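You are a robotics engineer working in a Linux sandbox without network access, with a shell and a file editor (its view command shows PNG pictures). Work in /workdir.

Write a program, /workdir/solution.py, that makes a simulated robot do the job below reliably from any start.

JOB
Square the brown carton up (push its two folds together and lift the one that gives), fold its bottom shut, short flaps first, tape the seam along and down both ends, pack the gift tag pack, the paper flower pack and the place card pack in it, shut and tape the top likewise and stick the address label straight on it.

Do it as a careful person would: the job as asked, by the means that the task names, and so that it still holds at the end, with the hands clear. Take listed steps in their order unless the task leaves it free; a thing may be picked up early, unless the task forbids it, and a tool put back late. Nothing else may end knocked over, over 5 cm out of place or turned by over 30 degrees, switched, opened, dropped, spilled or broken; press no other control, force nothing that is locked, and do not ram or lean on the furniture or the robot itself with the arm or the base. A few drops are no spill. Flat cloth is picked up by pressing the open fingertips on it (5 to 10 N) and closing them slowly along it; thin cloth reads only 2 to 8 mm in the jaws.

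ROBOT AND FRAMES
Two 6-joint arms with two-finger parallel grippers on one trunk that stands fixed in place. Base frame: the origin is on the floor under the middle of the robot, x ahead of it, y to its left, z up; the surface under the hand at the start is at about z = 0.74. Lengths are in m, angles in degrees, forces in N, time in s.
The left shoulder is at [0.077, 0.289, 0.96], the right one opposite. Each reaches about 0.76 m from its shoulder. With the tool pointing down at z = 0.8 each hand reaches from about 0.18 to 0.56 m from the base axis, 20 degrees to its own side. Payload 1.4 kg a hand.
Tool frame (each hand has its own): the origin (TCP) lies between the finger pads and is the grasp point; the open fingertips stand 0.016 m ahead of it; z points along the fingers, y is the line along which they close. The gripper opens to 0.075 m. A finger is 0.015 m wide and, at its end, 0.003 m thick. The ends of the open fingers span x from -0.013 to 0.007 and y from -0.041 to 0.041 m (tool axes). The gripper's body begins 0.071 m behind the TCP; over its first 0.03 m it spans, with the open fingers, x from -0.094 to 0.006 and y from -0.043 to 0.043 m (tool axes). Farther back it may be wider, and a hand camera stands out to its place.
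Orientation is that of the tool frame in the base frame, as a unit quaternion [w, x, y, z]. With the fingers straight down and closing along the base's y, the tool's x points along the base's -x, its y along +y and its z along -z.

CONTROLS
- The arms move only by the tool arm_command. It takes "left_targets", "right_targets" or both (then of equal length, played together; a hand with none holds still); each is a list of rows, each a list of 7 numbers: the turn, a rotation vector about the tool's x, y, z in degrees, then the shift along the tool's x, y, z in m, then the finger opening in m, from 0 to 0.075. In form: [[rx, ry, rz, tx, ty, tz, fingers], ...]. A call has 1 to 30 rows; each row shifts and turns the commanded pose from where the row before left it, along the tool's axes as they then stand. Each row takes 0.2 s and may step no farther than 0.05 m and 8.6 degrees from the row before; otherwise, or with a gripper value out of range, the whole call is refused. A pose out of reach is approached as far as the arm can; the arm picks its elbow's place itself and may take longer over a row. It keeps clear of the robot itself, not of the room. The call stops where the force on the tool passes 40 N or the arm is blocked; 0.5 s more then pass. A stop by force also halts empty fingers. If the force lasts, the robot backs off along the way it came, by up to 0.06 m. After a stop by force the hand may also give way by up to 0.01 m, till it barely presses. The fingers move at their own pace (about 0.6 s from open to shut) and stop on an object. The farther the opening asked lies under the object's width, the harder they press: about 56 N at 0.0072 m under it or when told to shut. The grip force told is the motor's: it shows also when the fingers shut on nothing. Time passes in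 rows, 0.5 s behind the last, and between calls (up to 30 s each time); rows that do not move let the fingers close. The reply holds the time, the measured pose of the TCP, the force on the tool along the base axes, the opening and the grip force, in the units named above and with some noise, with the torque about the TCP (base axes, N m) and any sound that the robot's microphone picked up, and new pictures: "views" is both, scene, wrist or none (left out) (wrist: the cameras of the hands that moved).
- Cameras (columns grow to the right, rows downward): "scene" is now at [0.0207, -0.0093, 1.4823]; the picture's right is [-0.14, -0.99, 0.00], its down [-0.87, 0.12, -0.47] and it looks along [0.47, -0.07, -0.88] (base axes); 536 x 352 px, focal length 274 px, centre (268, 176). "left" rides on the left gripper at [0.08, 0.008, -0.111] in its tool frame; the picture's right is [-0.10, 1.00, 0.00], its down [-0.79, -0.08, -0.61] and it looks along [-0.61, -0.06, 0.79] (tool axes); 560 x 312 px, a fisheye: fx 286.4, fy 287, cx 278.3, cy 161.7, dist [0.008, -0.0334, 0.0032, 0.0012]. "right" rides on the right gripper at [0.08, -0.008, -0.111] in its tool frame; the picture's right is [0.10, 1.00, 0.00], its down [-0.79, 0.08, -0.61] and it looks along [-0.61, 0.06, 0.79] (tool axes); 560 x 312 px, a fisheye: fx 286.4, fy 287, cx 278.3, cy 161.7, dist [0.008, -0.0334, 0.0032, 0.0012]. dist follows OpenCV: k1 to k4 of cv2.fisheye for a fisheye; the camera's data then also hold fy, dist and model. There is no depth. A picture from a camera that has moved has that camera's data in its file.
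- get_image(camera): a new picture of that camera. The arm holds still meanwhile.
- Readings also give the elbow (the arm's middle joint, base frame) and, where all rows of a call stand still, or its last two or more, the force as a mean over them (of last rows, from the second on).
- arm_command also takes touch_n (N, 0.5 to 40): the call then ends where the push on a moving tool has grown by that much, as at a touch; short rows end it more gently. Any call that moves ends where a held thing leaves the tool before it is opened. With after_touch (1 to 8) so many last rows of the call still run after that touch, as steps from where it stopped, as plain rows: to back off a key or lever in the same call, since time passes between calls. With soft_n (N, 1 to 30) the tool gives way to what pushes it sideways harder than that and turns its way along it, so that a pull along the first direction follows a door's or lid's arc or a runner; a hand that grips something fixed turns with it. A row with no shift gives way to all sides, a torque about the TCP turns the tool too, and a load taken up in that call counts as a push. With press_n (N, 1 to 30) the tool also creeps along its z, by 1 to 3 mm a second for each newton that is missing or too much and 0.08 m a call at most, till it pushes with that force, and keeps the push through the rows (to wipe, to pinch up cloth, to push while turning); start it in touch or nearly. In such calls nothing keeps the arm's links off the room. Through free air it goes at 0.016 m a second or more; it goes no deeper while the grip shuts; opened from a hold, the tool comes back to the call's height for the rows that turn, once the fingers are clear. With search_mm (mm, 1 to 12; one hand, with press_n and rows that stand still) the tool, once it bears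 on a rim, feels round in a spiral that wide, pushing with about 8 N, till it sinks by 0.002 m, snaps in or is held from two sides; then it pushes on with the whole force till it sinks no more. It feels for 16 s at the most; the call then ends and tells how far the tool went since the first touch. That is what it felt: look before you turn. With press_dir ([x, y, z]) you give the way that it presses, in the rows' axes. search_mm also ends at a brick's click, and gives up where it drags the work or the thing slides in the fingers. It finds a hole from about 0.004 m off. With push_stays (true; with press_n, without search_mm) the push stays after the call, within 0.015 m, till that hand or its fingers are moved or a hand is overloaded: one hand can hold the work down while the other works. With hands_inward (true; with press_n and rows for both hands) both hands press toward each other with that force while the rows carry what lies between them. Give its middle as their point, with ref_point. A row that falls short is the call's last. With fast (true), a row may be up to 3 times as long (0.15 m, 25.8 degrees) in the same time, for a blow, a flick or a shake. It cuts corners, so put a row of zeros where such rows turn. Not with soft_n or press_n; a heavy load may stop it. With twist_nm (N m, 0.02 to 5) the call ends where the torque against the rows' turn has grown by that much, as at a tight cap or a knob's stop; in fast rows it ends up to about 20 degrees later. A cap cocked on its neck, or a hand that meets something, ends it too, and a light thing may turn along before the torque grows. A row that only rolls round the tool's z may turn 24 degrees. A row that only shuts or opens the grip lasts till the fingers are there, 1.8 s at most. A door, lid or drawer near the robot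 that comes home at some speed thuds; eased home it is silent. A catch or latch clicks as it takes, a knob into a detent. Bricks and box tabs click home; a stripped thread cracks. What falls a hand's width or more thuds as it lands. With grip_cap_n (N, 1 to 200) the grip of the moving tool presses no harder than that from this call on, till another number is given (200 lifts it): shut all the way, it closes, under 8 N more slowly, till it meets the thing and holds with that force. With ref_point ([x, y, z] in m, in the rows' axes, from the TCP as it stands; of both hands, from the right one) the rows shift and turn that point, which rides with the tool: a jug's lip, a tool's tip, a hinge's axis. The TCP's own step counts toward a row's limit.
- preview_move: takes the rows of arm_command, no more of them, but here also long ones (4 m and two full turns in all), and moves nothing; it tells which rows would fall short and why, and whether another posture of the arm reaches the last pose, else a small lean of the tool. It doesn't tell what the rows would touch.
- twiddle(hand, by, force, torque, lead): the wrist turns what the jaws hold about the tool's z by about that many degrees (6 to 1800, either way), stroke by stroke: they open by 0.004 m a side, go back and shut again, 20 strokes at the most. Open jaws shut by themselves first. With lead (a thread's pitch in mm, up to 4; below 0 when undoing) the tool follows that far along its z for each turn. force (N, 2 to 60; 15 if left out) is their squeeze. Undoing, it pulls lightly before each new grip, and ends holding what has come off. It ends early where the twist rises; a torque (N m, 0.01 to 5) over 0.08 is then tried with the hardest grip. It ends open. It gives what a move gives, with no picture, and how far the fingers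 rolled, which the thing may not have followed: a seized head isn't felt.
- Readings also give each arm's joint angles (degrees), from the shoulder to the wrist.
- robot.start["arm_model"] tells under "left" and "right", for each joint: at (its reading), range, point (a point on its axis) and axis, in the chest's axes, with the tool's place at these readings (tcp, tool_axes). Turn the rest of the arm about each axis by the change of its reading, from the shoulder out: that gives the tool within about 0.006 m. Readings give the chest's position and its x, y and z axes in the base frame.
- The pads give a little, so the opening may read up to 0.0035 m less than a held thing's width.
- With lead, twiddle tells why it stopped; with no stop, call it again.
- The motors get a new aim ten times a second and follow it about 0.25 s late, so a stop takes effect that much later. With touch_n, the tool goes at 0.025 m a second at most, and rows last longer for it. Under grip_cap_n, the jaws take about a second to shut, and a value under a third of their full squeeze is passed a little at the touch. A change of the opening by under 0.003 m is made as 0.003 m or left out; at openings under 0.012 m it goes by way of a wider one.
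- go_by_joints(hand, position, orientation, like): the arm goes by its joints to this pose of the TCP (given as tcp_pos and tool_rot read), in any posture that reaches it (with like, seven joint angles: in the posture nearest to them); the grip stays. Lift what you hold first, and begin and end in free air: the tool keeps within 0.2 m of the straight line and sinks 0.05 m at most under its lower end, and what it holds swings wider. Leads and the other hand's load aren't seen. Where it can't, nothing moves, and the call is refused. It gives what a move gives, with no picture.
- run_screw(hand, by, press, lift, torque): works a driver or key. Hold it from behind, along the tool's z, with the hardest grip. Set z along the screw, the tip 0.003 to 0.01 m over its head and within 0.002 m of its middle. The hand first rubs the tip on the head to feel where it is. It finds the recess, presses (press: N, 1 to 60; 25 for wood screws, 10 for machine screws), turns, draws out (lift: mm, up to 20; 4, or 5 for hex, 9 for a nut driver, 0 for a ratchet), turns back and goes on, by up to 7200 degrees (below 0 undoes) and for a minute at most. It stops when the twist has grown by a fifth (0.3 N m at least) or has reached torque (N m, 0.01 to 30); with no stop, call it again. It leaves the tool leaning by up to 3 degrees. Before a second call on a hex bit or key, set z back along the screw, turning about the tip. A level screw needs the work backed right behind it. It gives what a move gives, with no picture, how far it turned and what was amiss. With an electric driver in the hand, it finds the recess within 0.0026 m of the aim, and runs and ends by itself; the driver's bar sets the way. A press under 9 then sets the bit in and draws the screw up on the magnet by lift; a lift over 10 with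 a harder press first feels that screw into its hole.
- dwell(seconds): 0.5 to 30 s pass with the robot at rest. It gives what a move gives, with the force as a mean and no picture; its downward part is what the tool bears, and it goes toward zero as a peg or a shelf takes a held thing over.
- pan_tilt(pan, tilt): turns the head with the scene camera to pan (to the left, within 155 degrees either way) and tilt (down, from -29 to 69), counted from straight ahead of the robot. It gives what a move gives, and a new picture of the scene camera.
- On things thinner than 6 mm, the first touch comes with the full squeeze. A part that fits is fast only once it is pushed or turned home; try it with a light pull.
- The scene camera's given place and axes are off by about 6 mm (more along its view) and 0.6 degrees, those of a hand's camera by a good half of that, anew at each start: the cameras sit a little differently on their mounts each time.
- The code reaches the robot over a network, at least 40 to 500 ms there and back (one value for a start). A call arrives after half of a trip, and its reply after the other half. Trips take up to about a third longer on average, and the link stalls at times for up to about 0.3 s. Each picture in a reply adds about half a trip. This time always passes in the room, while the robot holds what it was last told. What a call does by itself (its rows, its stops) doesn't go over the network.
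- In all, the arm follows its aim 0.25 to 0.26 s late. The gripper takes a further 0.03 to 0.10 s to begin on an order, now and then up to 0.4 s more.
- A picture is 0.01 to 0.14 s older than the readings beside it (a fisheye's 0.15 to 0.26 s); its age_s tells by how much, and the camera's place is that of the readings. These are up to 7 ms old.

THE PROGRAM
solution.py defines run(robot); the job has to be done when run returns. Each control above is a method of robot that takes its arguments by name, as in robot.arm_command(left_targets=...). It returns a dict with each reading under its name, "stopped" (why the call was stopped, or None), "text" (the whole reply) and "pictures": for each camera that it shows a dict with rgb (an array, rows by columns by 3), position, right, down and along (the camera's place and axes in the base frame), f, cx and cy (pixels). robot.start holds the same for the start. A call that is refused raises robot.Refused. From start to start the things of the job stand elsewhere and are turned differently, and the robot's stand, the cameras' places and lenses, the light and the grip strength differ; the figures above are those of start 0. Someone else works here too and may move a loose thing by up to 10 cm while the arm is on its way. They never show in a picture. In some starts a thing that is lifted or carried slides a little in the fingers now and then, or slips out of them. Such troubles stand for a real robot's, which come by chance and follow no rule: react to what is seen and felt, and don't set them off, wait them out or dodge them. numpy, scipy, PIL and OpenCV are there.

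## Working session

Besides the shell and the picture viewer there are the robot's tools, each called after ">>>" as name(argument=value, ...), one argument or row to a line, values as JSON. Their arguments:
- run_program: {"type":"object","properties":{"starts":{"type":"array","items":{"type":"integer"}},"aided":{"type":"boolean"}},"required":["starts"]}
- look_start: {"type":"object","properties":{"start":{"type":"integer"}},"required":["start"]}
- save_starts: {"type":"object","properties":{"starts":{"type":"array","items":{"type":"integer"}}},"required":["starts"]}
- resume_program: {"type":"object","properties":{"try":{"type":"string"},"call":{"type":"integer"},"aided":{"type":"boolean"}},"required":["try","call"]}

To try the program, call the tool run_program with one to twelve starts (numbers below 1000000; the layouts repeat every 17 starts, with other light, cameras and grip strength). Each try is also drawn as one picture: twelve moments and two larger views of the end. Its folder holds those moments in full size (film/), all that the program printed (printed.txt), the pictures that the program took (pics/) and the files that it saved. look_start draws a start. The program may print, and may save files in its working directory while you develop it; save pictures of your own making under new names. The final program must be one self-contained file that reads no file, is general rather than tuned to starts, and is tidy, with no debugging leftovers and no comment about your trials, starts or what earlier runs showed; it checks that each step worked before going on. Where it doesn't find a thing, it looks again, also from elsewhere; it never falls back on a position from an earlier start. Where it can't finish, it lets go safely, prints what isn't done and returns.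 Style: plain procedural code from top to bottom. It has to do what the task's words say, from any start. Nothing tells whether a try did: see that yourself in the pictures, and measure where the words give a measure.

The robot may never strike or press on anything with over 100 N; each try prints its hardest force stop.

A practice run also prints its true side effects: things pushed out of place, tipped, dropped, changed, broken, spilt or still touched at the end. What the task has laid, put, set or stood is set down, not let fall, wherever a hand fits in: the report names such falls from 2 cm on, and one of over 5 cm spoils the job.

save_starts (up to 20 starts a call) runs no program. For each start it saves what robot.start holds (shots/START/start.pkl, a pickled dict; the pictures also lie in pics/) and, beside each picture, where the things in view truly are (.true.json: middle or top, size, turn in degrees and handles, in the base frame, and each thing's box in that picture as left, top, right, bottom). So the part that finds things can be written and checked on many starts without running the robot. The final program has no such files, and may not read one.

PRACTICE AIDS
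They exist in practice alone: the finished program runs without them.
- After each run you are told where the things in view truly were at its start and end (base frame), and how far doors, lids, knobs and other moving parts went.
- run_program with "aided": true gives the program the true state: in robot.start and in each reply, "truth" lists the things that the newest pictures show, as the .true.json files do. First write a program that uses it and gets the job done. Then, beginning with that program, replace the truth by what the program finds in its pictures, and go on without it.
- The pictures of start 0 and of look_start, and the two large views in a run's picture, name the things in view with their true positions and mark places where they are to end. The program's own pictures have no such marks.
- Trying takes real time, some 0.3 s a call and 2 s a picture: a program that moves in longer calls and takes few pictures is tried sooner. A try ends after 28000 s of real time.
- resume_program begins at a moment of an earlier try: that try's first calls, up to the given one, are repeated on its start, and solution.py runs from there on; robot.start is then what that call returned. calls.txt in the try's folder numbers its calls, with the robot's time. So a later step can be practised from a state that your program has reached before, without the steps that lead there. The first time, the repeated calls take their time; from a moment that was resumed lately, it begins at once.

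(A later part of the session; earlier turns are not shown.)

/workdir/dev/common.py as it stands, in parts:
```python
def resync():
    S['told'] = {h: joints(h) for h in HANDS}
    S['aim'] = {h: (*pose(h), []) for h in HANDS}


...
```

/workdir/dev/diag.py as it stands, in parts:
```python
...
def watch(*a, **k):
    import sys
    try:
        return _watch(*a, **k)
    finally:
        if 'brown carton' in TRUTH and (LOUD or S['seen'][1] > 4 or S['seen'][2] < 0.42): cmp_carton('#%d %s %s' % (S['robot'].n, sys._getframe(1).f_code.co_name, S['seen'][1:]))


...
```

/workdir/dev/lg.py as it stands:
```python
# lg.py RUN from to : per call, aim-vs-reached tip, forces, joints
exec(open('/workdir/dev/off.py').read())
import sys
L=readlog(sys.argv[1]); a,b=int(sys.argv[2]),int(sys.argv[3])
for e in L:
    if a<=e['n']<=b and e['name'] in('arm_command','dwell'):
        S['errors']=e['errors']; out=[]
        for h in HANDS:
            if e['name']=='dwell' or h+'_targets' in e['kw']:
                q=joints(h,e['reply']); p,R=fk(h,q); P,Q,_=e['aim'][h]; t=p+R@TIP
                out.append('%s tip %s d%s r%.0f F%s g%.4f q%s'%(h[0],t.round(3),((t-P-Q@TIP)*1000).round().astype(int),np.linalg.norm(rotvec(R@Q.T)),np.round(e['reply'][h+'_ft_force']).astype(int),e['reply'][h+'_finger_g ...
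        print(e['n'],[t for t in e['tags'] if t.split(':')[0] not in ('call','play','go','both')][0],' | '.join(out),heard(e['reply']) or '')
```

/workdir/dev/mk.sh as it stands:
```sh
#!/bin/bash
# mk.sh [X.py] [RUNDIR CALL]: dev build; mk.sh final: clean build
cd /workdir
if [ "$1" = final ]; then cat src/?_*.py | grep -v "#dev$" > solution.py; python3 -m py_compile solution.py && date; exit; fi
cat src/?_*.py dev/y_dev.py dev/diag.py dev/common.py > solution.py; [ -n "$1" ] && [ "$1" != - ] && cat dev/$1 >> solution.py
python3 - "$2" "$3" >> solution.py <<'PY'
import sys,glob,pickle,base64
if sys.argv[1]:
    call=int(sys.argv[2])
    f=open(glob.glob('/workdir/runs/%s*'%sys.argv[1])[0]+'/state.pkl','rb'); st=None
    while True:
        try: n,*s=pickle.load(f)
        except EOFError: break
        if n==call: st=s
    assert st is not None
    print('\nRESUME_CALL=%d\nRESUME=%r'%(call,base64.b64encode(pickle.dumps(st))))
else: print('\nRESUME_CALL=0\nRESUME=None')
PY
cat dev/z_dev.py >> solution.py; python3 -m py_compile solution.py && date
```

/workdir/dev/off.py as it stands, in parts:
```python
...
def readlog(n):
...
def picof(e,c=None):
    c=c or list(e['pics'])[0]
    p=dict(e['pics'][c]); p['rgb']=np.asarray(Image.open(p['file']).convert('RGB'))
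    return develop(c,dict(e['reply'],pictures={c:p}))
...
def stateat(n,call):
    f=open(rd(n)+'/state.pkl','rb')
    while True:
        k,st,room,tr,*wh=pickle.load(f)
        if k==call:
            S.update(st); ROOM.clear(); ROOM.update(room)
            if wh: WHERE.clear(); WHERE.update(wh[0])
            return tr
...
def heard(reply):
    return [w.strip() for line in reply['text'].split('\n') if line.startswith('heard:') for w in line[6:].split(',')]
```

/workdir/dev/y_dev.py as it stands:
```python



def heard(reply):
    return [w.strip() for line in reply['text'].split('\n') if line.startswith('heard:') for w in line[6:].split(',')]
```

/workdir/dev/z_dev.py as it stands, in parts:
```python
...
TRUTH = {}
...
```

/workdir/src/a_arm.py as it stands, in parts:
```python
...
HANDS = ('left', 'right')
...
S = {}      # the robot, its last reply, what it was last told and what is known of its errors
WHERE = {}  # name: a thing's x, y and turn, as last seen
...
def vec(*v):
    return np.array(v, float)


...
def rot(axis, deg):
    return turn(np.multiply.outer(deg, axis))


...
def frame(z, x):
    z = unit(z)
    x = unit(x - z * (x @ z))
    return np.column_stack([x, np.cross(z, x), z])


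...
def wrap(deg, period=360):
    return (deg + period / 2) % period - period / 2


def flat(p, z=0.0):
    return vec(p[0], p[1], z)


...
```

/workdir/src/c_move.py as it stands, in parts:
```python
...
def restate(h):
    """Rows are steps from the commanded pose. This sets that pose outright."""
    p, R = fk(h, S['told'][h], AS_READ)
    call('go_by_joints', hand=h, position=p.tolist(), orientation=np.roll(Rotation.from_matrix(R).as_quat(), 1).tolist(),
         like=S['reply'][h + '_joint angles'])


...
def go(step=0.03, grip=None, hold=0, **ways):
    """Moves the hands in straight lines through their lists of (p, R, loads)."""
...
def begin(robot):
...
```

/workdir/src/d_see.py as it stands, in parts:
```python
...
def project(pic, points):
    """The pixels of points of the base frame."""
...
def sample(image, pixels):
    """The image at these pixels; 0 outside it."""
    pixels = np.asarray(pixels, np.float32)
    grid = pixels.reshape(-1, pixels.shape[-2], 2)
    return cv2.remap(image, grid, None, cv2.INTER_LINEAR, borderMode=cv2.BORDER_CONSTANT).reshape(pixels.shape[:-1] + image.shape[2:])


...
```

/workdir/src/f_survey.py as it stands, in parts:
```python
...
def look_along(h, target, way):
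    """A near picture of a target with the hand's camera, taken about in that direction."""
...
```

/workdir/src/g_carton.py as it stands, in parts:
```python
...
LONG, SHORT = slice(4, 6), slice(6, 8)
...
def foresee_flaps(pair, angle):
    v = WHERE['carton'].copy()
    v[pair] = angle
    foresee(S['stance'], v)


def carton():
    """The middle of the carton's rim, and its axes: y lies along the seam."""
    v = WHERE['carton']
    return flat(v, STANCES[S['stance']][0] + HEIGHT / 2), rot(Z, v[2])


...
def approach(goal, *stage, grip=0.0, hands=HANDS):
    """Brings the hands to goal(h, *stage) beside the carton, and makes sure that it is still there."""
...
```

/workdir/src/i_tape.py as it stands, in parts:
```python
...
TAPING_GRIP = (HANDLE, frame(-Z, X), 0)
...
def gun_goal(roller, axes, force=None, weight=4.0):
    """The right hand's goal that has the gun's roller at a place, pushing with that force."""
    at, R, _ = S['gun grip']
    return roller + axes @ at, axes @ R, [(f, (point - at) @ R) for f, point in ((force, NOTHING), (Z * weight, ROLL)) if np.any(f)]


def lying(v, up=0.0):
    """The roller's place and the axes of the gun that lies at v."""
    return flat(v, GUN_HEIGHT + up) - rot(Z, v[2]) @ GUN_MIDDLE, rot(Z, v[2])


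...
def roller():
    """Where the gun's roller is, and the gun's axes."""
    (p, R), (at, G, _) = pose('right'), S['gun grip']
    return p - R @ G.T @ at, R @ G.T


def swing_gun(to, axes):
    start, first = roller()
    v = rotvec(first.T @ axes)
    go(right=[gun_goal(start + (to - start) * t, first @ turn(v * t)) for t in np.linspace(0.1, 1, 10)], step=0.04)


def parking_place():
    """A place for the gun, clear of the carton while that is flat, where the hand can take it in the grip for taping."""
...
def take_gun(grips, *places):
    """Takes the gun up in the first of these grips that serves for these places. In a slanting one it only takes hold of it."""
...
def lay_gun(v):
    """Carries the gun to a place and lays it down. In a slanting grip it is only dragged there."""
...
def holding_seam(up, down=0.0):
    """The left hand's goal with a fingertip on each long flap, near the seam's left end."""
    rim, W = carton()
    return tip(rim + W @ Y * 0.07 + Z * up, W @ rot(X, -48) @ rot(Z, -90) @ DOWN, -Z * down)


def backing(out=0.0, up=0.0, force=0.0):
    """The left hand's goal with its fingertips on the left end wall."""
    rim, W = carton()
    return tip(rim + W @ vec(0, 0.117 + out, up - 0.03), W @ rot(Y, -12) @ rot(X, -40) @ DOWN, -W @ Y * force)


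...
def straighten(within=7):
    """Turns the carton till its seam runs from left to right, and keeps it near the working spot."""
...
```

```bash
cd /workdir; cat src/e_things.py; cat src/g_carton.py
```

```text
# ---------------------------------------------------------------- the things

PACKS = {'gift tag pack': ('pink', vec(0.092, 0.056, 0.024)),
         'paper flower pack': ('green', vec(0.08, 0.056, 0.034)),
         'place card pack': ('blue', vec(0.096, 0.054, 0.03))}
GUN_HEIGHT = 0.769
# The gun's frame begins at its roller. Its place on the table is that of its middle, which is in line with the handle.
HANDLE, ROLL, GUN_MIDDLE = vec(-0.195, 0.033, -0.007), vec(-0.108, 0.0575, 0), vec(-0.108, 0.033, 0)
GUN_PLATE = np.array([(x, y, z) for z in (-0.028, -0.026)
                      for x, y in ((-0.183, 0.019), (0, -0.008), (0, 0.004), (-0.082, 0.074), (-0.183, 0.074))])
GUN_BODY = [('navy', block(vec(-0.235, 0.033, 0), vec(0.12, 0.024, 0.032))), (None, disc(NOTHING, 0.0125, 0.05)),
            ('orange', block(vec(-0.038, 0.06, 0), vec(0.085, 0.001, 0.05), rot(Z, -48))), ('orange', disc(ROLL, 0.055, 0.05))]
# Per stance: the gun's axes, the point that counts as its place, and the height of that.
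GUN_STANCES = {'flat': (np.eye(3), GUN_MIDDLE, GUN_HEIGHT),
               'upturned': (rot(X, 180), GUN_MIDDLE, GUN_HEIGHT),
               'on its heel': (rot(Y, -21) @ rot(X, -90), ROLL, TABLE + 0.055),
               'on its nose': (rot(Y, 46) @ rot(X, -90), ROLL, TABLE + 0.055)}
SHAPES = {name: [(colour, block(Z * (TABLE + size[2] / 2), size)), (None, block(Z * (TABLE + size[2]), size * (0.84, 0.76, 0.01)))]
          for name, (colour, size) in PACKS.items()}
SHAPES['feeder'] = [('black', block(vec(0, 0, 0.777), vec(0.118, 0.12, 0.074))),
                    ('white', block(vec(-0.033, 0, 0.815), vec(0.1, 0.064, 0.0005)))]
SHAPES['flat carton'] = [('brown', block(vec(0, y, z), vec(*size), rot(X, slope))) for y, z, size, slope in (
    (0.075, 0.742, (0.243, 0.214, 0.003), 0), (0.075, 0.742, (0.091, 0.222, 0.004), 0), (0.11, 0.7475, (0.237, 0.146, 0.003), -2),
    (0.11, 0.7475, (0.091, 0.152, 0.004), -2), (-0.11, 0.7465, (0.237, 0.146, 0.003), 0), (-0.075, 0.7505, (0.243, 0.214, 0.003), 0),
    (-0.075, 0.7495, (0.091, 0.222, 0.006), 0))]
USUAL_AREA = {'flat carton': (0.42, -0.2, 0), 'gun': (0.47, -0.47, 0), 'feeder': (0.5, 0.05, 0), **dict.fromkeys(PACKS, (0.38, 0.05, 0))}
LOAD_BALLS = {'label': [(0, 0, z, 0.035) for z in (0.035, 0.075)],
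              **dict.fromkeys(PACKS, [(x, 0, 0.012, 0.028) for x in (-0.025, 0, 0.025)])}
AWAY = {h: (vec(0.15, SIDE[h] * 0.54, 1.0), rot(Z, SIDE[h] * 70) @ DOWN, []) for h in HANDS}


def placed(parts, v, up=0.0):
    return [(colour, corners @ rot(Z, v[2]).T + flat(v, up)) for colour, corners in parts]


def gun_parts(stance, view=Z):
    """The gun's parts in a stance, the hindmost first when it is seen from that direction."""
    axes, middle, height = GUN_STANCES[stance]
    side = math.copysign(1, view @ axes[:, 2])
    parts = GUN_BODY + [('navy', disc(ROLL + Z * 0.025 * side, 0.037, 0.002))]
    parts = [(None, GUN_PLATE)] + parts if side > 0 else parts + [('grey' if stance == 'upturned' else None, GUN_PLATE)]
    return [(colour, (corners - middle) @ axes.T + Z * height) for colour, corners in parts]


def shape(name):
    return gun_parts(S['gun stance']) if name == 'gun' else SHAPES[name]


def model_of(name, up=0.0):
    return lambda v: placed(shape(name), v, up)


def note(name, v, parts=None):
    """Keeps where a thing is, and the room that it takes."""
    WHERE[name] = np.array(v, float)
    W = rot(Z, v[2])
    ROOM[name] = [(flat(v) + W @ (c.min(0) + c.max(0)) / 2, W, np.ptp(c, axis=0) / 2) for _, c in parts or shape(name)]


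def sight(model, pic, guess, reach, turns, least=0.15):
    """Where a picture shows a model near a guess, and how surely; 0 if it does not show it."""
    v, match = search(pic, model, vec(*guess), reach, turns)
    if np.linalg.norm(v[:2] - guess[:2]) > 0.04:
        v, _ = search(pic, model, np.r_[v[:2], guess[2]], 0.03, turns)
        v, match = search(pic, model, v, 0.02, (-12, -6, 0, 6, 12))
    v, share = fit([pic], model, v, (0.01, 0.01, 6), (5, 4, 3, 3))
    S['seen'] = ('thing', round(float(match), 2), round(share, 2))  #dev
    return v, (match + share) * (match >= 0.2 and share >= least)


def locate(name, pic, guess, reach, turns):
    """Finds a thing near a guess and notes it. Tells whether it was there."""
    v, sure = sight(model_of(name), pic, guess, reach, turns)
    if sure:
        note(name, v)
    return sure > 0


def every_turn(name):
    span, step = {'flat carton': (90, 7.5), 'gun': (180, 7.5), 'feeder': (180, 15)}.get(name, (90, 15))
    return np.arange(-span, span, step)


def survey(pic):
    """Finds the things on the table."""
    for name, middle in USUAL_AREA.items():
        locate(name, pic, middle, 0.35, every_turn(name))


# ---------------------------------------------------------------- the carton, once it is squared

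LENGTH, WIDTH, HEIGHT, FLAP = 0.224, 0.154, 0.091, 0.076
STANCES = {'lying': (TABLE + 0.0785, rot(Y, -90)), 'on its flaps': (TABLE + 0.1215, np.eye(3)), 'upright': (TABLE + 0.0475, np.eye(3))}
LONG, SHORT = slice(4, 6), slice(6, 8)


def carton_parts(v):
    """The numbers are x, y, turn and shear, then how far the upper and any lower flaps (far, near, left, right) lean inward."""
    height, axes = STANCES[S['stance']]
    across = rot(Z, v[3]) @ X
    height -= (S['stance'] == 'lying') * (1 - cos(v[3])) * WIDTH / 2
    parts = [block(NOTHING, vec(WIDTH + 0.003, LENGTH + 0.003, HEIGHT), np.column_stack([across, Y, Z]))]
    for k, angle in enumerate(v[4:]):
        up, short = (Z, -Z)[k // 4], k // 2 % 2
        hinge, along, size = ((across * WIDTH / 2, Y, LENGTH - 0.01), (Y * LENGTH / 2, across, WIDTH - 0.008))[short]
        hinge = hinge * (1, -1)[k % 2]
        way = up * cos(angle) - unit(hinge - along * (hinge @ along)) * sin(angle)
        parts.append(block(hinge + up * (HEIGHT / 2 - 0.003 * short) + way * FLAP / 2, vec(size, FLAP, 0.003),
                           np.column_stack([along, way, np.cross(along, way)])))
    return [('brown', corners @ axes.T + Z * height) for corners in parts]


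def carton_model(v):
    return placed(carton_parts(v), v)


def note_carton(v):
    note('carton', v, carton_parts(v))


def foresee(stance, v):
    """Keeps a way in which the carton may stand after the next moves; the last of them is the intended one."""
    S['guesses'] = [(stance, v)] + (S['guesses'] or [(S['stance'], WHERE['carton'])])


def foresee_flaps(pair, angle):
    v = WHERE['carton'].copy()
    v[pair] = angle
    foresee(S['stance'], v)


def carton():
    """The middle of the carton's rim, and its axes: y lies along the seam."""
    v = WHERE['carton']
    return flat(v, STANCES[S['stance']][0] + HEIGHT / 2), rot(Z, v[2])


def lookout(h):
    """A pose from which the hand's camera sees the carton from the hand's own side."""
    target = flat(WHERE['carton'], STANCES[S['stance']][0] + 0.03)
    poses = []
    for azimuth, tilt, distance in ((60, 55, 0.34), (45, 58, 0.34), (75, 55, 0.34), (60, 45, 0.32), (35, 50, 0.32), (90, 50, 0.32)):
        sight = rot(Z, -SIDE[h] * azimuth) @ rot(Y, -tilt) @ DOWN
        R = sight @ rot(Y, 25)
        poses.append((target - sight[:, 2] * distance - R @ CAMERA, R, []))
    return max(poses, key=lambda goal: min(3, leeway(ik(h, *goal[:2])), room_gap(h, ik(h, *goal[:2]), 0.075) * 100))


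def carton_fits(pics, guesses, turns):
    """Lays the carton on the pictures in one guessed way after another. Gives the share that fits, the stance and the numbers."""
    for S['stance'], guess in guesses:
        spread = np.r_[0.01, 0.01, 5, 2, np.full(len(guess) - 4, 5)]
        for pic, reach in zip([None] + pics, (0, 0.13, 0.04, 0.04)):
            start = guess if pic is None else search(pic, carton_model, guess, reach, turns)[0]
            v, share = fit(pics, carton_model, start, spread, (12, 12, 8, 5, 3, 3))
            yield share, S['stance'], v


def watch(turns=(-8, 0, 8), enough=0.5, trust=0.05):
    """Looks at the carton with the head's and the free hands' cameras and notes how it stands.

    Where the pictures hardly decide, the way that was intended counts for a little more."""
    hands = [h for h in HANDS if not S['held'][h]]
    for _ in range(3):
        guesses = S['guesses'] or [(S['stance'], WHERE['carton'])]
        S['stance'], expected = guesses[0]
        note_carton(expected)
        travel(grip=0.075, **{h: lookout(h) for h in hands})
        pics, fits = [look(camera) for camera in ['scene'] + hands], []
        for found in carton_fits(pics, guesses, turns):
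            fits.append(found)
            if found[0] > enough:
                break
        share, S['stance'], v = fits[np.argmax([found[0] + trust * (k <= len(pics)) for k, found in enumerate(fits)])]
        S['seen'] = ('carton', len(fits), round(float(share), 2))  #dev
        note_carton(v)
        if share <= 0.36:
            travel(**AWAY)
            pic = look('scene')
            fits = [(*search(pic, carton_model, guess, 0.16, np.arange(-90, 90, 10)), S['stance']) for S['stance'], guess in guesses]
            v, _, S['stance'] = max(fits, key=lambda found: found[1])
            note_carton(v)
        elif np.linalg.norm(v[:2] - expected[:2]) < 0.06:
            S['guesses'] = []
            return pics
        S['guesses'] = [(S['stance'], v)] + guesses
    raise Trouble('the carton does not look as it should')


def has_moved(name, model):
    """Tells from a picture of the scene whether a thing has left its place, and notes the new one."""
    pic = look('scene')
    here = search(pic, model, WHERE[name], 0.003, (0,))[1]
    v, match = search(pic, model, WHERE[name], 0.13, (-20, -10, 0, 10, 20))
    S['seen'] = (name, round(float(here), 2), round(float(match), 2))  #dev
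    if match < here + 0.04 or np.linalg.norm(v[:2] - WHERE[name][:2]) < 0.009:
        return False
    note(name, v, carton_parts(v) if name == 'carton' else None)
    return True


def approach(goal, *stage, grip=0.0, hands=HANDS):
    """Brings the hands to goal(h, *stage) beside the carton, and makes sure that it is still there."""
    confirmed = False
    for _ in range(4):
        before = WHERE['carton']
        travel(grip=grip, **{h: goal(h, *stage) for h in hands})
        if confirmed or not has_moved('carton', carton_model):
            return
        watch()
        confirmed = np.linalg.norm(WHERE['carton'][:2] - before[:2]) < 0.008
    raise Trouble('the carton does not stay in its place')


def working_spot(y=-0.17, wanted=0.155):
    """Where the carton can be worked on, near this y and with its middle about that far from the other things."""
    spots = np.array([(x, y, 0.76) for x in np.arange(0.41, 0.451, 0.01) for y in np.arange(-0.26, -0.165, 0.01)])
    room = np.min([outside(spots, box) for name in (*PACKS, 'feeder') for box in ROOM.get(name, ())], 0)
    usual = vec(0.43 + 0.15 * (WHERE['carton'][0] - 0.43), y, 0.76)
    return flat(spots[np.argmax(3 * np.minimum(room, wanted) - np.linalg.norm((spots - usual) * (2, 1, 1), axis=1))])
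```

```bash
cd /workdir; cat > /tmp/w4.py <<'E'
exec(open('/workdir/dev/off.py').read())
import sys
def profile(pics):
    rim,W=carton(); zs=np.arange(-0.008,-0.066,-0.004)
    points=np.outer(zs,Z)-Y*0.114; more=[]
    for pic in pics:
        pixels = project(pic, rim + (points[:, None] + np.outer((-0.046, -0.038, -0.006, 0.006, 0.038, 0.046), X)) @ W.T)
        warm, free = sample(pic['warm'], pixels), sample(pic['free'], pixels).min(1) > 0.99
        facing = (pic['at'] - rim - points @ W.T) @ W @ -Y > 0.06
        more.append(np.where(free & facing, warm[:, 2:4].mean(1) - np.median(warm[:, [0, 1, 4, 5]], axis=1), -1))
    m=np.max(more,0); k=np.nonzero(m>0.5*np.median(m[:4]))[0]
    return -zs[k.max()]*1000 if len(k) else 0, np.median(m[:4])
for r in sys.argv[1:]:
    L=readlog(r); E={e['n']:e for e in L}
    for e in L:
        if e['name']=='arm_command' and 'left_targets' in e['kw'] and any(t.startswith('roll:') for t in e['tags']) and E[e['n']-1]['tags'][3].split(':')[0] in('lay_strip','tape_half') and e['n']+4 in E:
            n=e['n']; out=[]
            for k in (n+1,n+2):
                tr=stateat(r,k); S['reply']=E[k]['reply']; rim,W=carton()
                g=tr['blue tape gun']; c=tr['brown carton']
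                m=flat(c['centre'])+rot(Z,c['yaw'])@vec(0,0.077 if c['centre'][2]>0.83 else -0.077,0)
                Wt=rot(Z,wrap(c['yaw']+90,180))
                rel=(vec(*g['centre'])-m)@Wt
                p,G=roller(); lean=np.degrees(np.arcsin(G[:,0]@W@Y)); at=(p-rim)@W*1000
                out.append('rel %4.0f %4.0f %4.0f lean %4.1f at %3.0f %4.0f %3.0f'%(rel[0]*1000,rel[1]*1000,(rel[2]-rim[2])*1000,lean,*at))
            snd=' '.join(''.join(w[0] for w in heard(E[k]['reply']) if w!='nothing') or '-' for k in range(n+1,n+5))
            nxt=[x for x in L if x['n']>n and x['pics'] and any('half_is' in t for t in x['tags']) and x['n']<n+25]
            res=''
            if nxt:
                stateat(r,nxt[-1]['n']); res='tail %2.0f (%.2f)'%profile([picof(x) for x in nxt])
            print(r[4:],n,S['stance'][:2],'yaw %3.0f'%WHERE['carton'][2],' | '.join(out),snd.ljust(12),res)
E
python3 /tmp/w4.py $(cd runs; ls -d 100_*)
```

```text
start102 139 on yaw   6 rel   -3 -193  117 lean  7.1 at  -0 -117 -15 | rel   -7 -194   71 lean  7.2 at  -3 -117 -61 r r - s      tail 48 (0.29)
start102 196 on yaw   7 rel  -10 -189  117 lean  7.3 at   0 -117 -18 | rel  -12 -189   71 lean  7.3 at  -4 -117 -64 r r - s      tail 48 (0.29)
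start102 348 up yaw  -1 rel   10 -190  117 lean  7.1 at  -3 -118 -19 | rel   10 -189   72 lean  7.1 at  -4 -118 -63 r rsr rsr s  tail 44 (0.49)
start102 396 up yaw   5 rel    6 -195  116 lean  7.3 at  -1 -118 -17 | rel    5 -194   73 lean  7.1 at  -4 -117 -60 r rsr rsr s  tail 44 (0.38)
start103 145 on yaw   5 rel   -4 -192  121 lean  6.7 at   0 -118  -6 | rel  -10 -192   75 lean  6.9 at  -2 -117 -53 r r - s      tail 48 (0.41)
start103 202 on yaw   7 rel  -11 -187  121 lean  7.0 at   3 -116 -10 | rel  -14 -188   74 lean  7.5 at  -3 -116 -57 r r - s      tail 56 (0.42)
start103 373 up yaw  -1 rel    3 -188  117 lean  7.0 at  -1 -118 -13 | rel    3 -188   72 lean  7.0 at  -1 -117 -58 r rsr rsr s  tail 52 (0.54)
start103 421 up yaw   4 rel    4 -193  116 lean  6.8 at  -4 -117 -17 | rel    3 -193   73 lean  6.8 at  -5 -117 -60 r rsr rsr s  tail 44 (0.44)
start105 145 on yaw   5 rel   -5 -194  121 lean  7.6 at   2 -113 -15 | rel  -10 -193   73 lean  7.9 at  -4 -113 -63 r r - s      tail 40 (0.39)
start105 215 on yaw   8 rel   -9 -186  118 lean  7.3 at  -2 -115 -17 | rel  -10 -187   74 lean  7.5 at  -4 -115 -62 r r - s      tail 44 (0.33)
start105 390 up yaw   0 rel   11 -184  117 lean  7.3 at  -2 -114 -25 | rel    9 -185   73 lean  7.3 at  -5 -114 -70 r rsr rsr s  tail 64 (0.50)
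start105 441 up yaw   3 rel   11 -192  119 lean  7.2 at   0 -115 -21 | rel   10 -193   75 lean  7.2 at  -3 -115 -65 r rsr rsr s  tail 64 (0.45)
start106 138 on yaw   4 rel   -9 -194  118 lean  7.2 at  -2 -114 -17 | rel  -10 -192   71 lean  7.4 at  -5 -114 -64 r r - s      tail 40 (0.36)
start106 195 on yaw   5 rel  -11 -187  118 lean  7.3 at  -1 -114 -14 | rel  -13 -187   71 lean  7.4 at  -7 -115 -61 r r r s      tail 60 (0.53)
start106 228 on yaw   8 rel  -11 -186  116 lean  7.5 at  -3 -111 -19 | rel  -13 -186   69 lean  7.8 at  -7 -111 -66 r - - s      tail 52 (0.25)
start106 389 up yaw  -2 rel    7 -186  116 lean  7.4 at  -4 -112 -19 | rel    6 -186   71 lean  7.7 at  -7 -112 -64 r rsr rsr s  tail 40 (0.50)
start106 437 up yaw   3 rel    8 -192  117 lean  7.0 at  -1 -113 -15 | rel    7 -192   73 lean  7.2 at  -4 -114 -61 r rsr rsr s  tail 40 (0.35)
start108 137 on yaw   6 rel    1 -194  117 lean  7.2 at  -0 -116 -19 | rel   -5 -195   73 lean  7.4 at  -3 -115 -63 r r r s      tail 48 (0.34)
start108 194 on yaw   7 rel   -6 -187  118 lean  7.1 at  -0 -116 -19 | rel  -10 -188   72 lean  7.5 at  -4 -116 -65 r r r s      tail 48 (0.33)
start108 398 up yaw  -3 rel    8 -188  114 lean  7.6 at  -5 -115 -22 | rel    9 -188   72 lean  7.6 at  -6 -115 -65 r rsr rsr s  tail 40 (0.48)
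start108 446 up yaw   2 rel    8 -196  117 lean  7.4 at  -1 -117 -21 | rel    7 -195   71 lean  7.3 at  -4 -116 -67 r rsr rsr s  tail 40 (0.39)
start110 185 on yaw  -0 rel   -3 -191  119 lean  7.0 at   1 -116 -12 | rel   -6 -191   72 lean  7.0 at  -3 -116 -59 r r r s      tail 52 (0.53)
start110 236 on yaw   5 rel   -5 -192  115 lean  7.1 at  -4 -116 -16 | rel   -6 -191   71 lean  7.2 at  -5 -116 -61 r r r s      tail 56 (0.51)
start110 414 up yaw  -1 rel    2 -191  116 lean  6.8 at  -2 -118 -15 | rel    1 -191   71 lean  6.8 at  -4 -118 -59 r rsr rsr st 
start110 516 up yaw   6 rel   -2 -191  114 lean  6.7 at  -3 -119 -18 | rel   -2 -190   71 lean  6.8 at  -4 -118 -61 r rsr rsr s  tail 64 (0.39)
start111 145 on yaw   2 rel   -1 -192  120 lean  6.9 at   3 -116 -12 | rel   -3 -192   73 lean  7.1 at  -0 -117 -60 r r r s      tail 48 (0.37)
start111 193 on yaw   8 rel   -4 -191  118 lean  7.0 at   1 -117 -15 | rel   -6 -190   73 lean  7.0 at  -3 -117 -61 r r r s      tail 56 (0.28)
start111 354 up yaw   1 rel   -4 -190  116 lean  6.7 at  -3 -118 -23 | rel   -5 -191   72 lean  6.9 at  -4 -119 -67 r rsr rsr s  tail 56 (0.44)
start111 402 up yaw   5 rel   -4 -192  117 lean  6.8 at  -2 -118 -20 | rel   -7 -191   72 lean  6.8 at  -5 -118 -66 r rsr rsr s  tail 52 (0.33)
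start112 146 on yaw   6 rel   -5 -193  116 lean  7.5 at  -3 -115 -22 | rel  -11 -193   72 lean  7.6 at  -5 -114 -67 r r - rs     tail 56 (0.59)
start112 197 on yaw   7 rel  -10 -185  117 lean  7.3 at  -3 -115 -21 | rel  -12 -187   71 lean  7.6 at  -4 -114 -67 r r - s      tail 56 (0.55)
start112 377 up yaw  -3 rel    5 -186  116 lean  7.3 at  -4 -114 -21 | rel    4 -186   72 lean  7.4 at  -6 -114 -65 r rsr rsr s  tail 40 (0.53)
start112 425 up yaw  -0 rel    8 -191  119 lean  6.9 at  -1 -115 -18 | rel    7 -191   74 lean  7.0 at  -2 -115 -63 r rsr rsr s  tail 64 (0.45)
start114 164 on yaw   6 rel   11 -202  124 lean  6.1 at   2 -132   2 | rel   11 -202  124 lean  6.0 at   2 -132   2 - - r r      tail 36 (0.31)
start114 218 on yaw   9 rel    5 -199  125 lean  6.0 at   2 -133  -2 | rel    5 -199  125 lean  6.0 at   2 -133  -2 - - r r      tail 40 (0.25)
start114 417 up yaw  -1 rel   11 -198  126 lean  6.1 at   3 -132   1 | rel   11 -198  126 lean  6.1 at   3 -132   1 - - r rsr    tail 40 (0.49)
start114 478 up yaw   3 rel    7 -201  125 lean  6.0 at   1 -132   3 | rel    7 -202  125 lean  6.0 at   1 -132   3 - - r rsr    tail 40 (0.26)
start115 145 on yaw   1 rel   -6 -191  121 lean  7.3 at   1 -117 -12 | rel   -8 -191   75 lean  7.3 at  -3 -117 -58 r r r s      tail 48 (0.43)
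start115 193 on yaw   7 rel   -4 -189  120 lean  6.9 at   0 -116 -13 | rel   -6 -189   71 lean  7.1 at  -3 -116 -61 r r r s      tail 52 (0.33)
start116 145 on yaw   3 rel   -1 -192  119 lean  6.8 at  -1 -117 -15 | rel   -4 -192   74 lean  7.0 at  -4 -117 -60 r r r s      tail 44 (0.44)
start116 202 on yaw   6 rel   -3 -189  119 lean  7.1 at  -1 -117 -17 | rel   -4 -190   73 lean  7.1 at  -3 -117 -62 r r r s      tail 52 (0.55)
start116 370 up yaw   0 rel   13 -190  124 lean  7.1 at   2 -117  -9 | rel   13 -190   77 lean  7.1 at   0 -116 -55 r rsr rsr s  tail 40 (0.48)
start116 418 up yaw   7 rel    8 -192  123 lean  6.9 at   1 -118 -10 | rel    7 -191   77 lean  6.8 at  -1 -118 -56 r rsr rsr s  tail 44 (0.34)
start117 145 on yaw   5 rel   -5 -193  120 lean  6.9 at   1 -117 -10 | rel  -12 -194   73 lean  7.1 at  -3 -117 -58 r r - s      tail 52 (0.49)
start117 202 on yaw  11 rel  -12 -185  117 lean  6.9 at  -2 -117 -14 | rel  -15 -186   73 lean  6.8 at  -4 -118 -59 r - - s      tail 32 (0.50)
start117 244 on yaw   8 rel  -11 -186  119 lean  7.0 at  -2 -116 -11 | rel  -15 -185   73 lean  7.2 at  -5 -115 -57 r r - s      tail 32 (0.52)
start117 286 on yaw   7 rel   -8 -184  118 lean  7.2 at  -5 -112 -12 | rel  -14 -183   71 lean  7.6 at  -8 -112 -58 r - - s      tail 32 (0.45)
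start117 486 up yaw   1 rel    2 -188  117 lean  7.1 at  -4 -118 -13 | rel    3 -187   72 lean  7.1 at  -5 -118 -59 r rsr rsr s  tail 48 (0.55)
start117 534 up yaw   4 rel    4 -192  119 lean  6.7 at  -3 -119 -11 | rel    2 -192   74 lean  6.8 at  -7 -120 -57 r rsr rsr s  tail 52 (0.52)
```

```bash
cd /workdir; cat dev/common.py | head -60; cat dev/x10.py | head -40; python3 dev/lg.py 100_start117 205 232 | cut -c1-150 | head -40; cat src/k_run.py
```

```text
def resync():
    S['told'] = {h: joints(h) for h in HANDS}
    S['aim'] = {h: (*pose(h), []) for h in HANDS}


def packs_now():
    rim, W = carton()
    print('#%d' % S['robot'].n, [(n[:2], ((vec(*t['centre']) - flat(rim, TABLE)) @ W * 1000).round().astype(int).tolist(), t['yaw'], t['tilt']) for n, t in TRUTH.items() if 'pack' in n], S['sounds'])
    S['sounds'].clear()


def trace(at):
    if LOUD: print(*(at * 1000).round().astype(int), ''.join(w[0] for w in S['sounds']), end='|')


def done(words):
    odd = sorted({w for w in S['sounds'] if w not in ('rip', 'snap', 'nothing')})
    S['sounds'].clear()
    print('#%d %s' % (S['robot'].n, words[:4]), *odd, end=' ')
    if 'carton' in WHERE and 'brown carton' in TRUTH and words[:4] in ('squa', 'stan', 'tipp'): cmp_carton('')
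    elif words[:4] in ('pack', 'fold'): print()
    if 'label' in words and TRUTH: label_now('')


def troubled():
    import sys, traceback
    print('   at #%d t%.0f' % (S['robot'].n, S['reply']['t']), [(f.name, f.lineno) for f in traceback.extract_tb(sys.exc_info()[2]) if f.name not in ('insist', 'go', 'play', 'call', 'both')][:4])


def packed(name):
    v, sure = sight(model_of(name, BERTHS[name][3]), look('right'), WHERE['carton'][:3], 0.08, every_turn(name))
    rim, W = carton()
    print('seen', ((flat(v) - flat(rim)) @ W * 1000).round()[:2], round(v[2]), S['seen'][1:], end=' ')
    if name in TRUTH:
        t = TRUTH[name]; print(((vec(*t['centre']) - flat(rim, TABLE)) @ W * 1000).round().astype(int).tolist(), t['yaw'], t['tilt'], end=' ')


def label_now(tag):
    t = TRUTH['address label']; rim, W = carton()
    print('#%d' % S['robot'].n, tag, ((vec(*t['centre']) - rim) @ W * 1000).round(), t['yaw'], t['tilt'], t['foot_top_z'], 'carton', TRUTH['brown carton']['yaw'], S['sounds'])
    S['sounds'].clear()


_ffg, _roll = find_fallen_gun, roll_gun_over


def find_fallen_gun():
    _ffg()
    t = TRUTH['blue tape gun']
    m = flat(t['centre']) + rot(Z, t['yaw']) @ vec(0.033, -0.017 * cos(t['tilt']), 0)
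    v = WHERE['gun']
    print('[#%d %s' % (S['robot'].n, S['gun stance'][-4:]), (v * (100, 100, 1)).round().astype(int), 'T%d' % t['tilt'], round(1000 * np.linalg.norm((v - m)[:2])), round(wrap(v[2] - t['yaw'])), end='] ')


def roll_gun_over():
    _roll()
    S['rolled'] = S.get('rolled', 0) + 1


def drop():
    if not S['attempt']:
        take_gun([TAPING_GRIP])
        to, axes = vec(0.43, -0.42, 0.96), frame(-X, vec(0, 0.105, -1))
        t = S['rng'].uniform(0.77, 1.0)
        s, first = roller()
        v = rotvec(first.T @ axes)
        go(right=[gun_goal(s + (to - s) * u, first @ turn(v * u)) for u in np.linspace(0.1, 1, 10) * t], step=0.04)
        fingers('right', 0.04)
        fingers('right', 0.0)
        raise Trouble('drop %.2f' % t)
    move_gun(S['parking'])


def troubled():
    import sys, traceback
    if 'drop' not in str(sys.exc_info()[1]):
        print('   at #%d t%.0f' % (S['robot'].n, S['reply']['t']), [(f.name, f.lineno) for f in traceback.extract_tb(sys.exc_info()[2]) if f.name not in ('insist', 'go', 'play', 'call', 'both')][:5])


def run(robot):
    begin(robot)
205 roll:1588 l tip [ 0.417 -0.061  0.879] d[ 0 -5  2] r1 F[-3  8 -1] g0.0000 q[34 93 21] | r tip [ 0.477 -0.339  1.092] d[0 7 0] r2 F[-2 -5 -7] g0.02
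206 roll:1588 l tip [ 0.413 -0.028  0.935] d[-1 -2 -2] r0 F[ 0  1 -2] g0.0000 q[26 90 33] | r tip [ 0.49  -0.452  1.158] d[ 1 -2  3] r1 F[-4  2 -7] g0
207 swing_gun:1403 r tip [ 0.381 -0.586  0.794] d[ 1 -1  3] r0 F[-2  3 -4] g0.0219 q[42 87 53] 
208 lay_gun:1454 r tip [ 0.382 -0.587  0.79 ] d[ 2 -2  4] r1 F[ 0  1 -3] g0.0219 q[42 87 52] 
209 lay_gun:1455 r tip [ 0.38  -0.588  0.748] d[ 0 -3  2] r1 F[0 0 0] g0.0219 q[47 90 45] 
210 fingers:392 r tip [ 0.38  -0.588  0.748] d[ 0 -3  2] r1 F[-2  1  1] g0.0598 q[47 90 45] 
211 lay_gun:1458 r tip [ 0.379 -0.586  0.836] d[-1 -1  0] r1 F[ 1 -1 -2] g0.0598 q[38 83 61] 
212 travel:424 l tip [ 0.357 -0.049  1.015] d[-57 -23  78] r65 F[0 1 0] g0.0747 q[26 63 65] | r tip [ 0.359 -0.299  1.017] d[-21 286 181] r157 F[1 1 0
216 travel:424 r tip [ 0.425 -0.365  0.958] d[ 67 -67 -59] r28 F[ 2 -1  1] g0.0747 q[14 95 69] 
217 fingers:392 r tip [ 0.425 -0.365  0.958] d[ 0 -2  1] r0 F[1 0 1] g0.0747 q[14 95 69] 
219 travel:424 l tip [ 0.321 -0.111  0.935] d[-37 -66 -81] r18 F[-1  0 -1] g0.0000 q[ 16 104  15] | r tip [ 0.57  -0.23   0.938] d[145 133 -19] r22 F[
221 push_round:1686 l tip [ 0.337 -0.109  0.887] d[-1 -2  0] r0 F[-2  2  0] g0.0000 q[ 21 109   5] | r tip [ 0.556 -0.233  0.887] d[1 0 0] r0 F[4 0 1]
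222 push_round:1687 l tip [ 0.342 -0.09   0.886] d[-1 -2 -1] r0 F[-1  0 -2] g0.0000 q[ 20 112   5] | r tip [ 0.534 -0.251  0.889] d[3 1 2] r1 F[4 0 0]
223 push_round:1688 l tip [ 0.321 -0.09   0.95 ] d[-1 -2 -2] r0 F[ 0  1 -1] g0.0000 q[ 12 106  18] | r tip [ 0.552 -0.252  0.953] d[0 0 1] r0 F[-4  0 
224 travel:424 l tip [ 0.356 -0.045  1.016] d[34 43 64] r18 F[-1  0  0] g0.0750 q[25 65 64] | r tip [ 0.358 -0.296  1.017] d[-194  -44   65] r11 F[4 0
228 travel:424 l tip [ 0.424 -0.106  0.986] d[ 67 -62 -30] r31 F[-6  3 -2] g0.0520 q[39 57 51] 
230 lay_strip:1595 l tip [ 0.423 -0.104  0.908] d[-1  2 -2] r1 F[ 0  0 16] g0.0520 q[39 75 33] 
231 travel:424 r tip [ 0.445 -0.539  0.879] d[  88 -243 -137] r157 F[ 2 -1  1] g0.0750 q[40 70 71] 
232 fingers:392 r tip [ 0.445 -0.539  0.879] d[ 1 -2  3] r0 F[ 0 -1  1] g0.0750 q[40 70 71] 


# ---------------------------------------------------------------- the job

TAPING = [('taping one half of the %s', tape_right_half), ('turning the carton round for the %s', half_turn),
          ('taping the other half of the %s', tape_right_half)]
JOB = [('finding the things', calibrate),
       ('finding the packs', find_packs),
       ('laying the tape gun ready', park_gun),
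       ('easing the creases', ease_creases),
       ('squaring the carton', square),
       ('standing it bottom up', stand_up),
       ('folding the bottom shut', fold_shut),
       *((words % 'bottom', step) for words, step in TAPING),
       ('tipping the carton over', tip_over),
       ('standing it on its bottom', stand_up),
       ('spreading the top flaps', open_up),
       *(('packing the ' + name, pack, name) for name in PACKS),
       ('looking the packed carton over', watch),
       ('folding the top shut', fold_shut),
       *((words % 'top', step) for words, step in TAPING),
       ('sticking the label on', stick_label),
       ('putting the tape gun back', put_gun_back)]


def clear_hands():
    """After a trouble: draws the hands back from whatever they are near, and sets down what the right one still holds."""
    aim_as_told()
    play({'right': S['told']['right'][None]}, hold=7)
    if gap('right') < 0.015:
        if S['held']['right'] == 'gun':
            ROOM['gun'] = [(flat(pose('right')[0], TABLE) + X * 0.1, np.eye(3), vec(0.2, 0.2, 0.09))]
        S['held']['right'] = None
    for h in HANDS:
        if not S['held'][h]:
            fingers(h, max(S['grip'][h], 0.015))
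        p, R = pose(h)
        if S['held'][h] != 'gun' and room_gap(h, joints(h)) < 0.03:
            go(**{h: [(p - R[:, 2] * 0.04 + Z * 0.04, R, [])]}, step=0.015)
    if S['held']['right'] == 'gun':
        at, axes = roller()
        if axes[2, 2] < 0.7:
            aside = vec(at[0], min(at[1], S['parking'][1] + 0.04), at[2] + 0.06)
            go(right=[gun_goal(at + vec(0, -0.01, 0.06), axes), gun_goal(aside, axes)], step=0.02)
            swing_gun(*lying(S['parking'], 0.045))
        lay_gun(S['parking'])
    elif S['held']['right']:
        set_back(S['held']['right'])


def insist(words, step, *arguments):
    """Does a step. After a trouble it finds out how things stand and takes the step up again. Tells whether it worked."""
    for S['attempt'] in range(4):
        try:
            if S['attempt']:
                clear_hands()
                if 'carton' in WHERE:
                    travel(**AWAY)
                    watch(turns=(-30, -15, 0, 15, 30), enough=0.7, trust=0)
            step(*arguments)
            done(words)  #dev
            return True
        except Trouble as trouble:
            print('Trouble in %s: %s' % (words, trouble))
            troubled()  #dev
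    return False


def withdraw():
    clear_hands()
    if S['held']['left']:
        label_back()
    travel(grip=0.075, **AWAY)


def run(robot):
    begin(robot)
    steps = list(JOB)
    while steps and insist(*steps[0]):
        steps.pop(0)
    WHERE.pop('carton', None)
    insist('taking the hands away', withdraw)
    print('Not done: ' + '; '.join(step[0] for step in steps) + '.' if steps else 'The job is done.')
```

```bash
cd /workdir; cat > dev/x11.py <<'E'


def profile():
    rim, W = carton()
    pics = watch()
    pics.append(look_along('right', rim + W @ vec(0, -0.114, -0.024), W @ vec(0, 0.9, -0.4)))
    rim, W = carton(); zs = np.arange(-0.02, -0.066, -0.004)
    points = np.outer(zs, Z) - Y * 0.114; more = []
    for pic in pics:
        pixels = project(pic, rim + (points[:, None] + np.outer((-0.046, -0.038, -0.006, 0.006, 0.038, 0.046), X)) @ W.T)
        warm, free = sample(pic['warm'], pixels), sample(pic['free'], pixels).min(1) > 0.99
        facing = (pic['at'] - rim - points @ W.T) @ W @ -Y > 0.06
        more.append(np.where(free & facing, warm[:, 2:4].mean(1) - np.median(warm[:, [0, 1, 4, 5]], axis=1), -1))
    print('profile', (np.max(more, 0) * 100).round().astype(int))


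def strip(side=0.0, lean=0.105, deep=-0.058, push=9.5):
    def roll(*stages, step=0.01, **other):
        go(right=[gun_goal(rim + W @ (drift + (0, y, z)), axes, W @ vec(0, *force)) for y, z, force in stages], step=step, **other)
        g = TRUTH['blue tape gun']; c = TRUTH['brown carton']
        m = flat(c['centre']) + rot(Z, c['yaw']) @ vec(0, 0.077 if c['centre'][2] > 0.83 else -0.077, 0)
        print(((vec(*g['centre']) - m) @ rot(Z, wrap(c['yaw'] + 90, 180)) * 1000).round().astype(int)[:2], c['yaw'], ''.join(w[0] for w in S['sounds']), end='|')
        S['sounds'].clear()
        return (roller()[0] - rim) @ W - drift * Z

    def steer(*stages, **options):
        drift[0] -= roll(*stages, **options)[0]
    approach(lambda h: holding_seam(0.08), grip=0.052, hands=['left'])
    go(left=[holding_seam(*w) for w in ((0.04, 2), (0.02, 8), (0.003, 13))], step=0.012)
    rim, W = carton()
    axes, drift = frame(-W @ X, W @ vec(0, 0.105, -1)), np.zeros(3)
    top, end = 0.0155, -0.126
    S['parking'] = parking_place()
    take_gun([TAPING_GRIP])
    swing_gun(rim + W @ vec(0, -0.22, 0.055), axes)
    steer((-0.02, 0.05, (0, 0)), step=0.03)
    foresee_flaps(LONG, 90)
    for _ in range(3):
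        z = roll((0, top - 0.016, (0, 0)))[2]
        drift[2] += z - top
        if z > top - 0.01:
            break
    steer((0, top, (0, -7)), (0.03, top, (0, -7)))
    steer((-0.04, top, (-1.5, -7)))
    steer((-0.1, top, (-1.5, -7)))
    go(left=[holding_seam(0.012), holding_seam(0.035), backing(0.02, 0.055), backing(0.014)], grip=0.0, step=0.025)
    drift[0] += side
    axes = frame(-W @ X, W @ vec(0, lean, -1))
    roll((-0.112, top, (0, -6)), (-0.124, top - 0.006, (0, -2.5)), (-0.132, -0.008, (0, -0.5)), left=[backing()])
    for z, down in ((-0.016, 0), (deep, 1), (-0.008, -1)):
        roll((end, z, (push, -down)), left=[backing(force=push - 1)], step=0.008)
    roll((end - 0.012, -0.008, (0, 0)), (-0.23, 0.055, (0, 0)), left=[backing(0.004), backing(0.03, 0.06)], step=0.025)
    swing_gun(*lying(S['parking'], 0.045))
    lay_gun(S['parking'])
    print()


def run(robot):
    begin(robot)
    resync()
    S['attempt'] = 0
    for h in HANDS: restate(h)
    profile()
    for options in (dict(side=0.012), dict(lean=0.23)):
        straighten()
        print(options)
        strip(**options)
        profile()
E
dev/mk.sh x11.py 100_start117 227
```

```text
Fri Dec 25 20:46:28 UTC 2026
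```

>>> resume_program(
  try="100_start117",
  call=227,
  aided=true,
)

```text
start 117: the program ran to its end; ended at 632 s after 84 calls; force stops 0; side effects: none; picture: runs/101_start117/film.png
truly, at the start (base frame, m): brown carton middle [0.317, -0.05, 0.742], turned -90.0 degrees; gift tag pack middle [0.215, 0.121, 0.752], turned 43.0 degrees; brown carton inside top [0.277, -0.05, 0.818], turned -90.0 degrees; paper flower pack middle [0.201, 0.261, 0.757], turned -1.0 degrees; place card pack middle [0.339, 0.147, 0.755], turned 9.0 degrees; address label middle [0.444, 0.2, 0.815], turned -90.0 degrees; label feeder middle [0.477, 0.2, 0.777], turned -90.0 degrees; brown carton left bottom flap middle [0.237, -0.015, 0.748], turned to 0.0 degrees (shut 90.0, open 0.0); brown carton left wall middle [0.317, -0.015, 0.748], turned to 2.0 degrees (shut 90.0, open 0.0); brown carton front bottom flap middle [0.233, -0.05, 0.742], turned to 0.0 degrees (shut 90.0, open 0.0); brown carton left top flap middle [0.397, -0.015, 0.748], turned to 0.0 degrees (shut 90.0, open 0.0); brown carton front top flap middle [0.401, -0.05, 0.742], turned to 0.0 degrees (shut 90.0, open 0.0); brown carton back bottom flap middle [0.233, -0.2, 0.751], turned to 0.0 degrees (shut 90.0, open 0.0); brown carton back wall middle [0.317, -0.2, 0.751], turned to 178.0 degrees (shut 90.0, open 0.0); brown carton back top flap middle [0.401, -0.2, 0.751], turned to 0.0 degrees (shut 90.0, open 0.0); carton leaflet middle [0.677, -0.1, 0.873], turned -90.0 degrees
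truly, at the end (base frame, m): brown carton middle [0.513, -0.165, 0.861], turned 97.0 degrees; gift tag pack middle [0.215, 0.121, 0.752], turned 43.0 degrees; brown carton inside top [0.437, -0.174, 0.901], turned 97.0 degrees; paper flower pack middle [0.201, 0.261, 0.757], turned -1.0 degrees; place card pack middle [0.339, 0.147, 0.755], turned 9.0 degrees; address label middle [0.444, 0.2, 0.815], turned -90.0 degrees; brown carton left wall middle [0.449, -0.282, 0.861], turned to 87.4 degrees (shut 90.0, open 0.0); brown carton right bottom flap middle [0.427, -0.097, 0.903], turned to 90.3 degrees (shut 90.0, open 0.0); brown carton left bottom flap middle [0.446, -0.243, 0.902], turned to 91.7 degrees (shut 90.0, open 0.0); brown carton right wall middle [0.424, -0.059, 0.861], turned to 87.4 degrees (shut 90.0, open 0.0); brown carton back bottom flap middle [0.398, -0.172, 0.907], turned to 90.3 degrees (shut 90.0, open 0.0); brown carton front bottom flap middle [0.475, -0.169, 0.907], turned to 90.3 degrees (shut 90.0, open 0.0); brown carton back wall middle [0.36, -0.176, 0.861], turned to 92.6 degrees (shut 90.0, open 0.0); brown carton left top flap middle [0.449, -0.281, 0.782], turned to 1.3 degrees (shut 90.0, open 0.0); blue tape gun middle [0.407, -0.536, 0.769], turned 36.0 degrees; brown carton right top flap middle [0.424, -0.059, 0.782], turned to 0.0 degrees (shut 90.0, open 0.0)
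truly, parts that move: brown carton left bottom flap turns from 90 (shut) to 0 (open) degrees: 0 at the start, 0 to 153.9 on the way, 91.7 at the end; brown carton left wall turns from 90 (shut) to 0 (open) degrees: 2 at the start, 2 to 135 on the way, 87.4 at the end; brown carton front bottom flap turns from 90 (shut) to 0 (open) degrees: 0 at the start, -21 to 90.4 on the way, 90.3 at the end; brown carton left top flap turns from 90 (shut) to 0 (open) degrees: 0 at the start, 0 to 1.4 on the way, 1.3 at the end; brown carton front top flap turns from 90 (shut) to 0 (open) degrees: 0 at the start, -3.1 to 2.7 on the way, 0.1 at the end; brown carton back bottom flap turns from 90 (shut) to 0 (open) degrees: 0 at the start, -34 to 90.3 on the way, 90.3 at the end; brown carton back wall turns from 90 (shut) to 0 (open) degrees: 178 at the start, 45 to 178 on the way, 92.6 at the end; brown carton back top flap turns from 90 (shut) to 0 (open) degrees: 0 at the start, -0.3 to 4.7 on the way, 1.1 at the end
profile [53 53 56 54 14  2 -2  1  0 -1  0  1]
{'side': 0.012}
[ -4 -77] 93.0 rrrrrrs|[ -2 -59] 93.0 |[ -7 -34] 93.0 rr|[  -5 -100] 93.0 r|[  -2 -159] 93.0 rr|[  11 -191] 93.0 |[  -3 -187] 96.0 r|[ -10 -186] 97.0 r|[  -9 -185] 97.0 r|[ -16 -297] 97.0 s|
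profile [48 49 55 51 52 54 49 53 55 27 -1 -2]
{'lean': 0.23}
[ -6 -78] 93.0 |[ -4 -58] 93.0 |[ -8 -33] 93.0 r|[ -5 -99] 93.0 r|[  -4 -158] 93.0 r|[  -6 -206] 94.0 r|[ -12 -203] 95.0 r|[ -15 -203] 95.0 r|[ -20 -201] 96.0 |[ -28 -309] 97.0 s|
profile [46 47 45 54 49 58 56 54 56 32  1  0]
```

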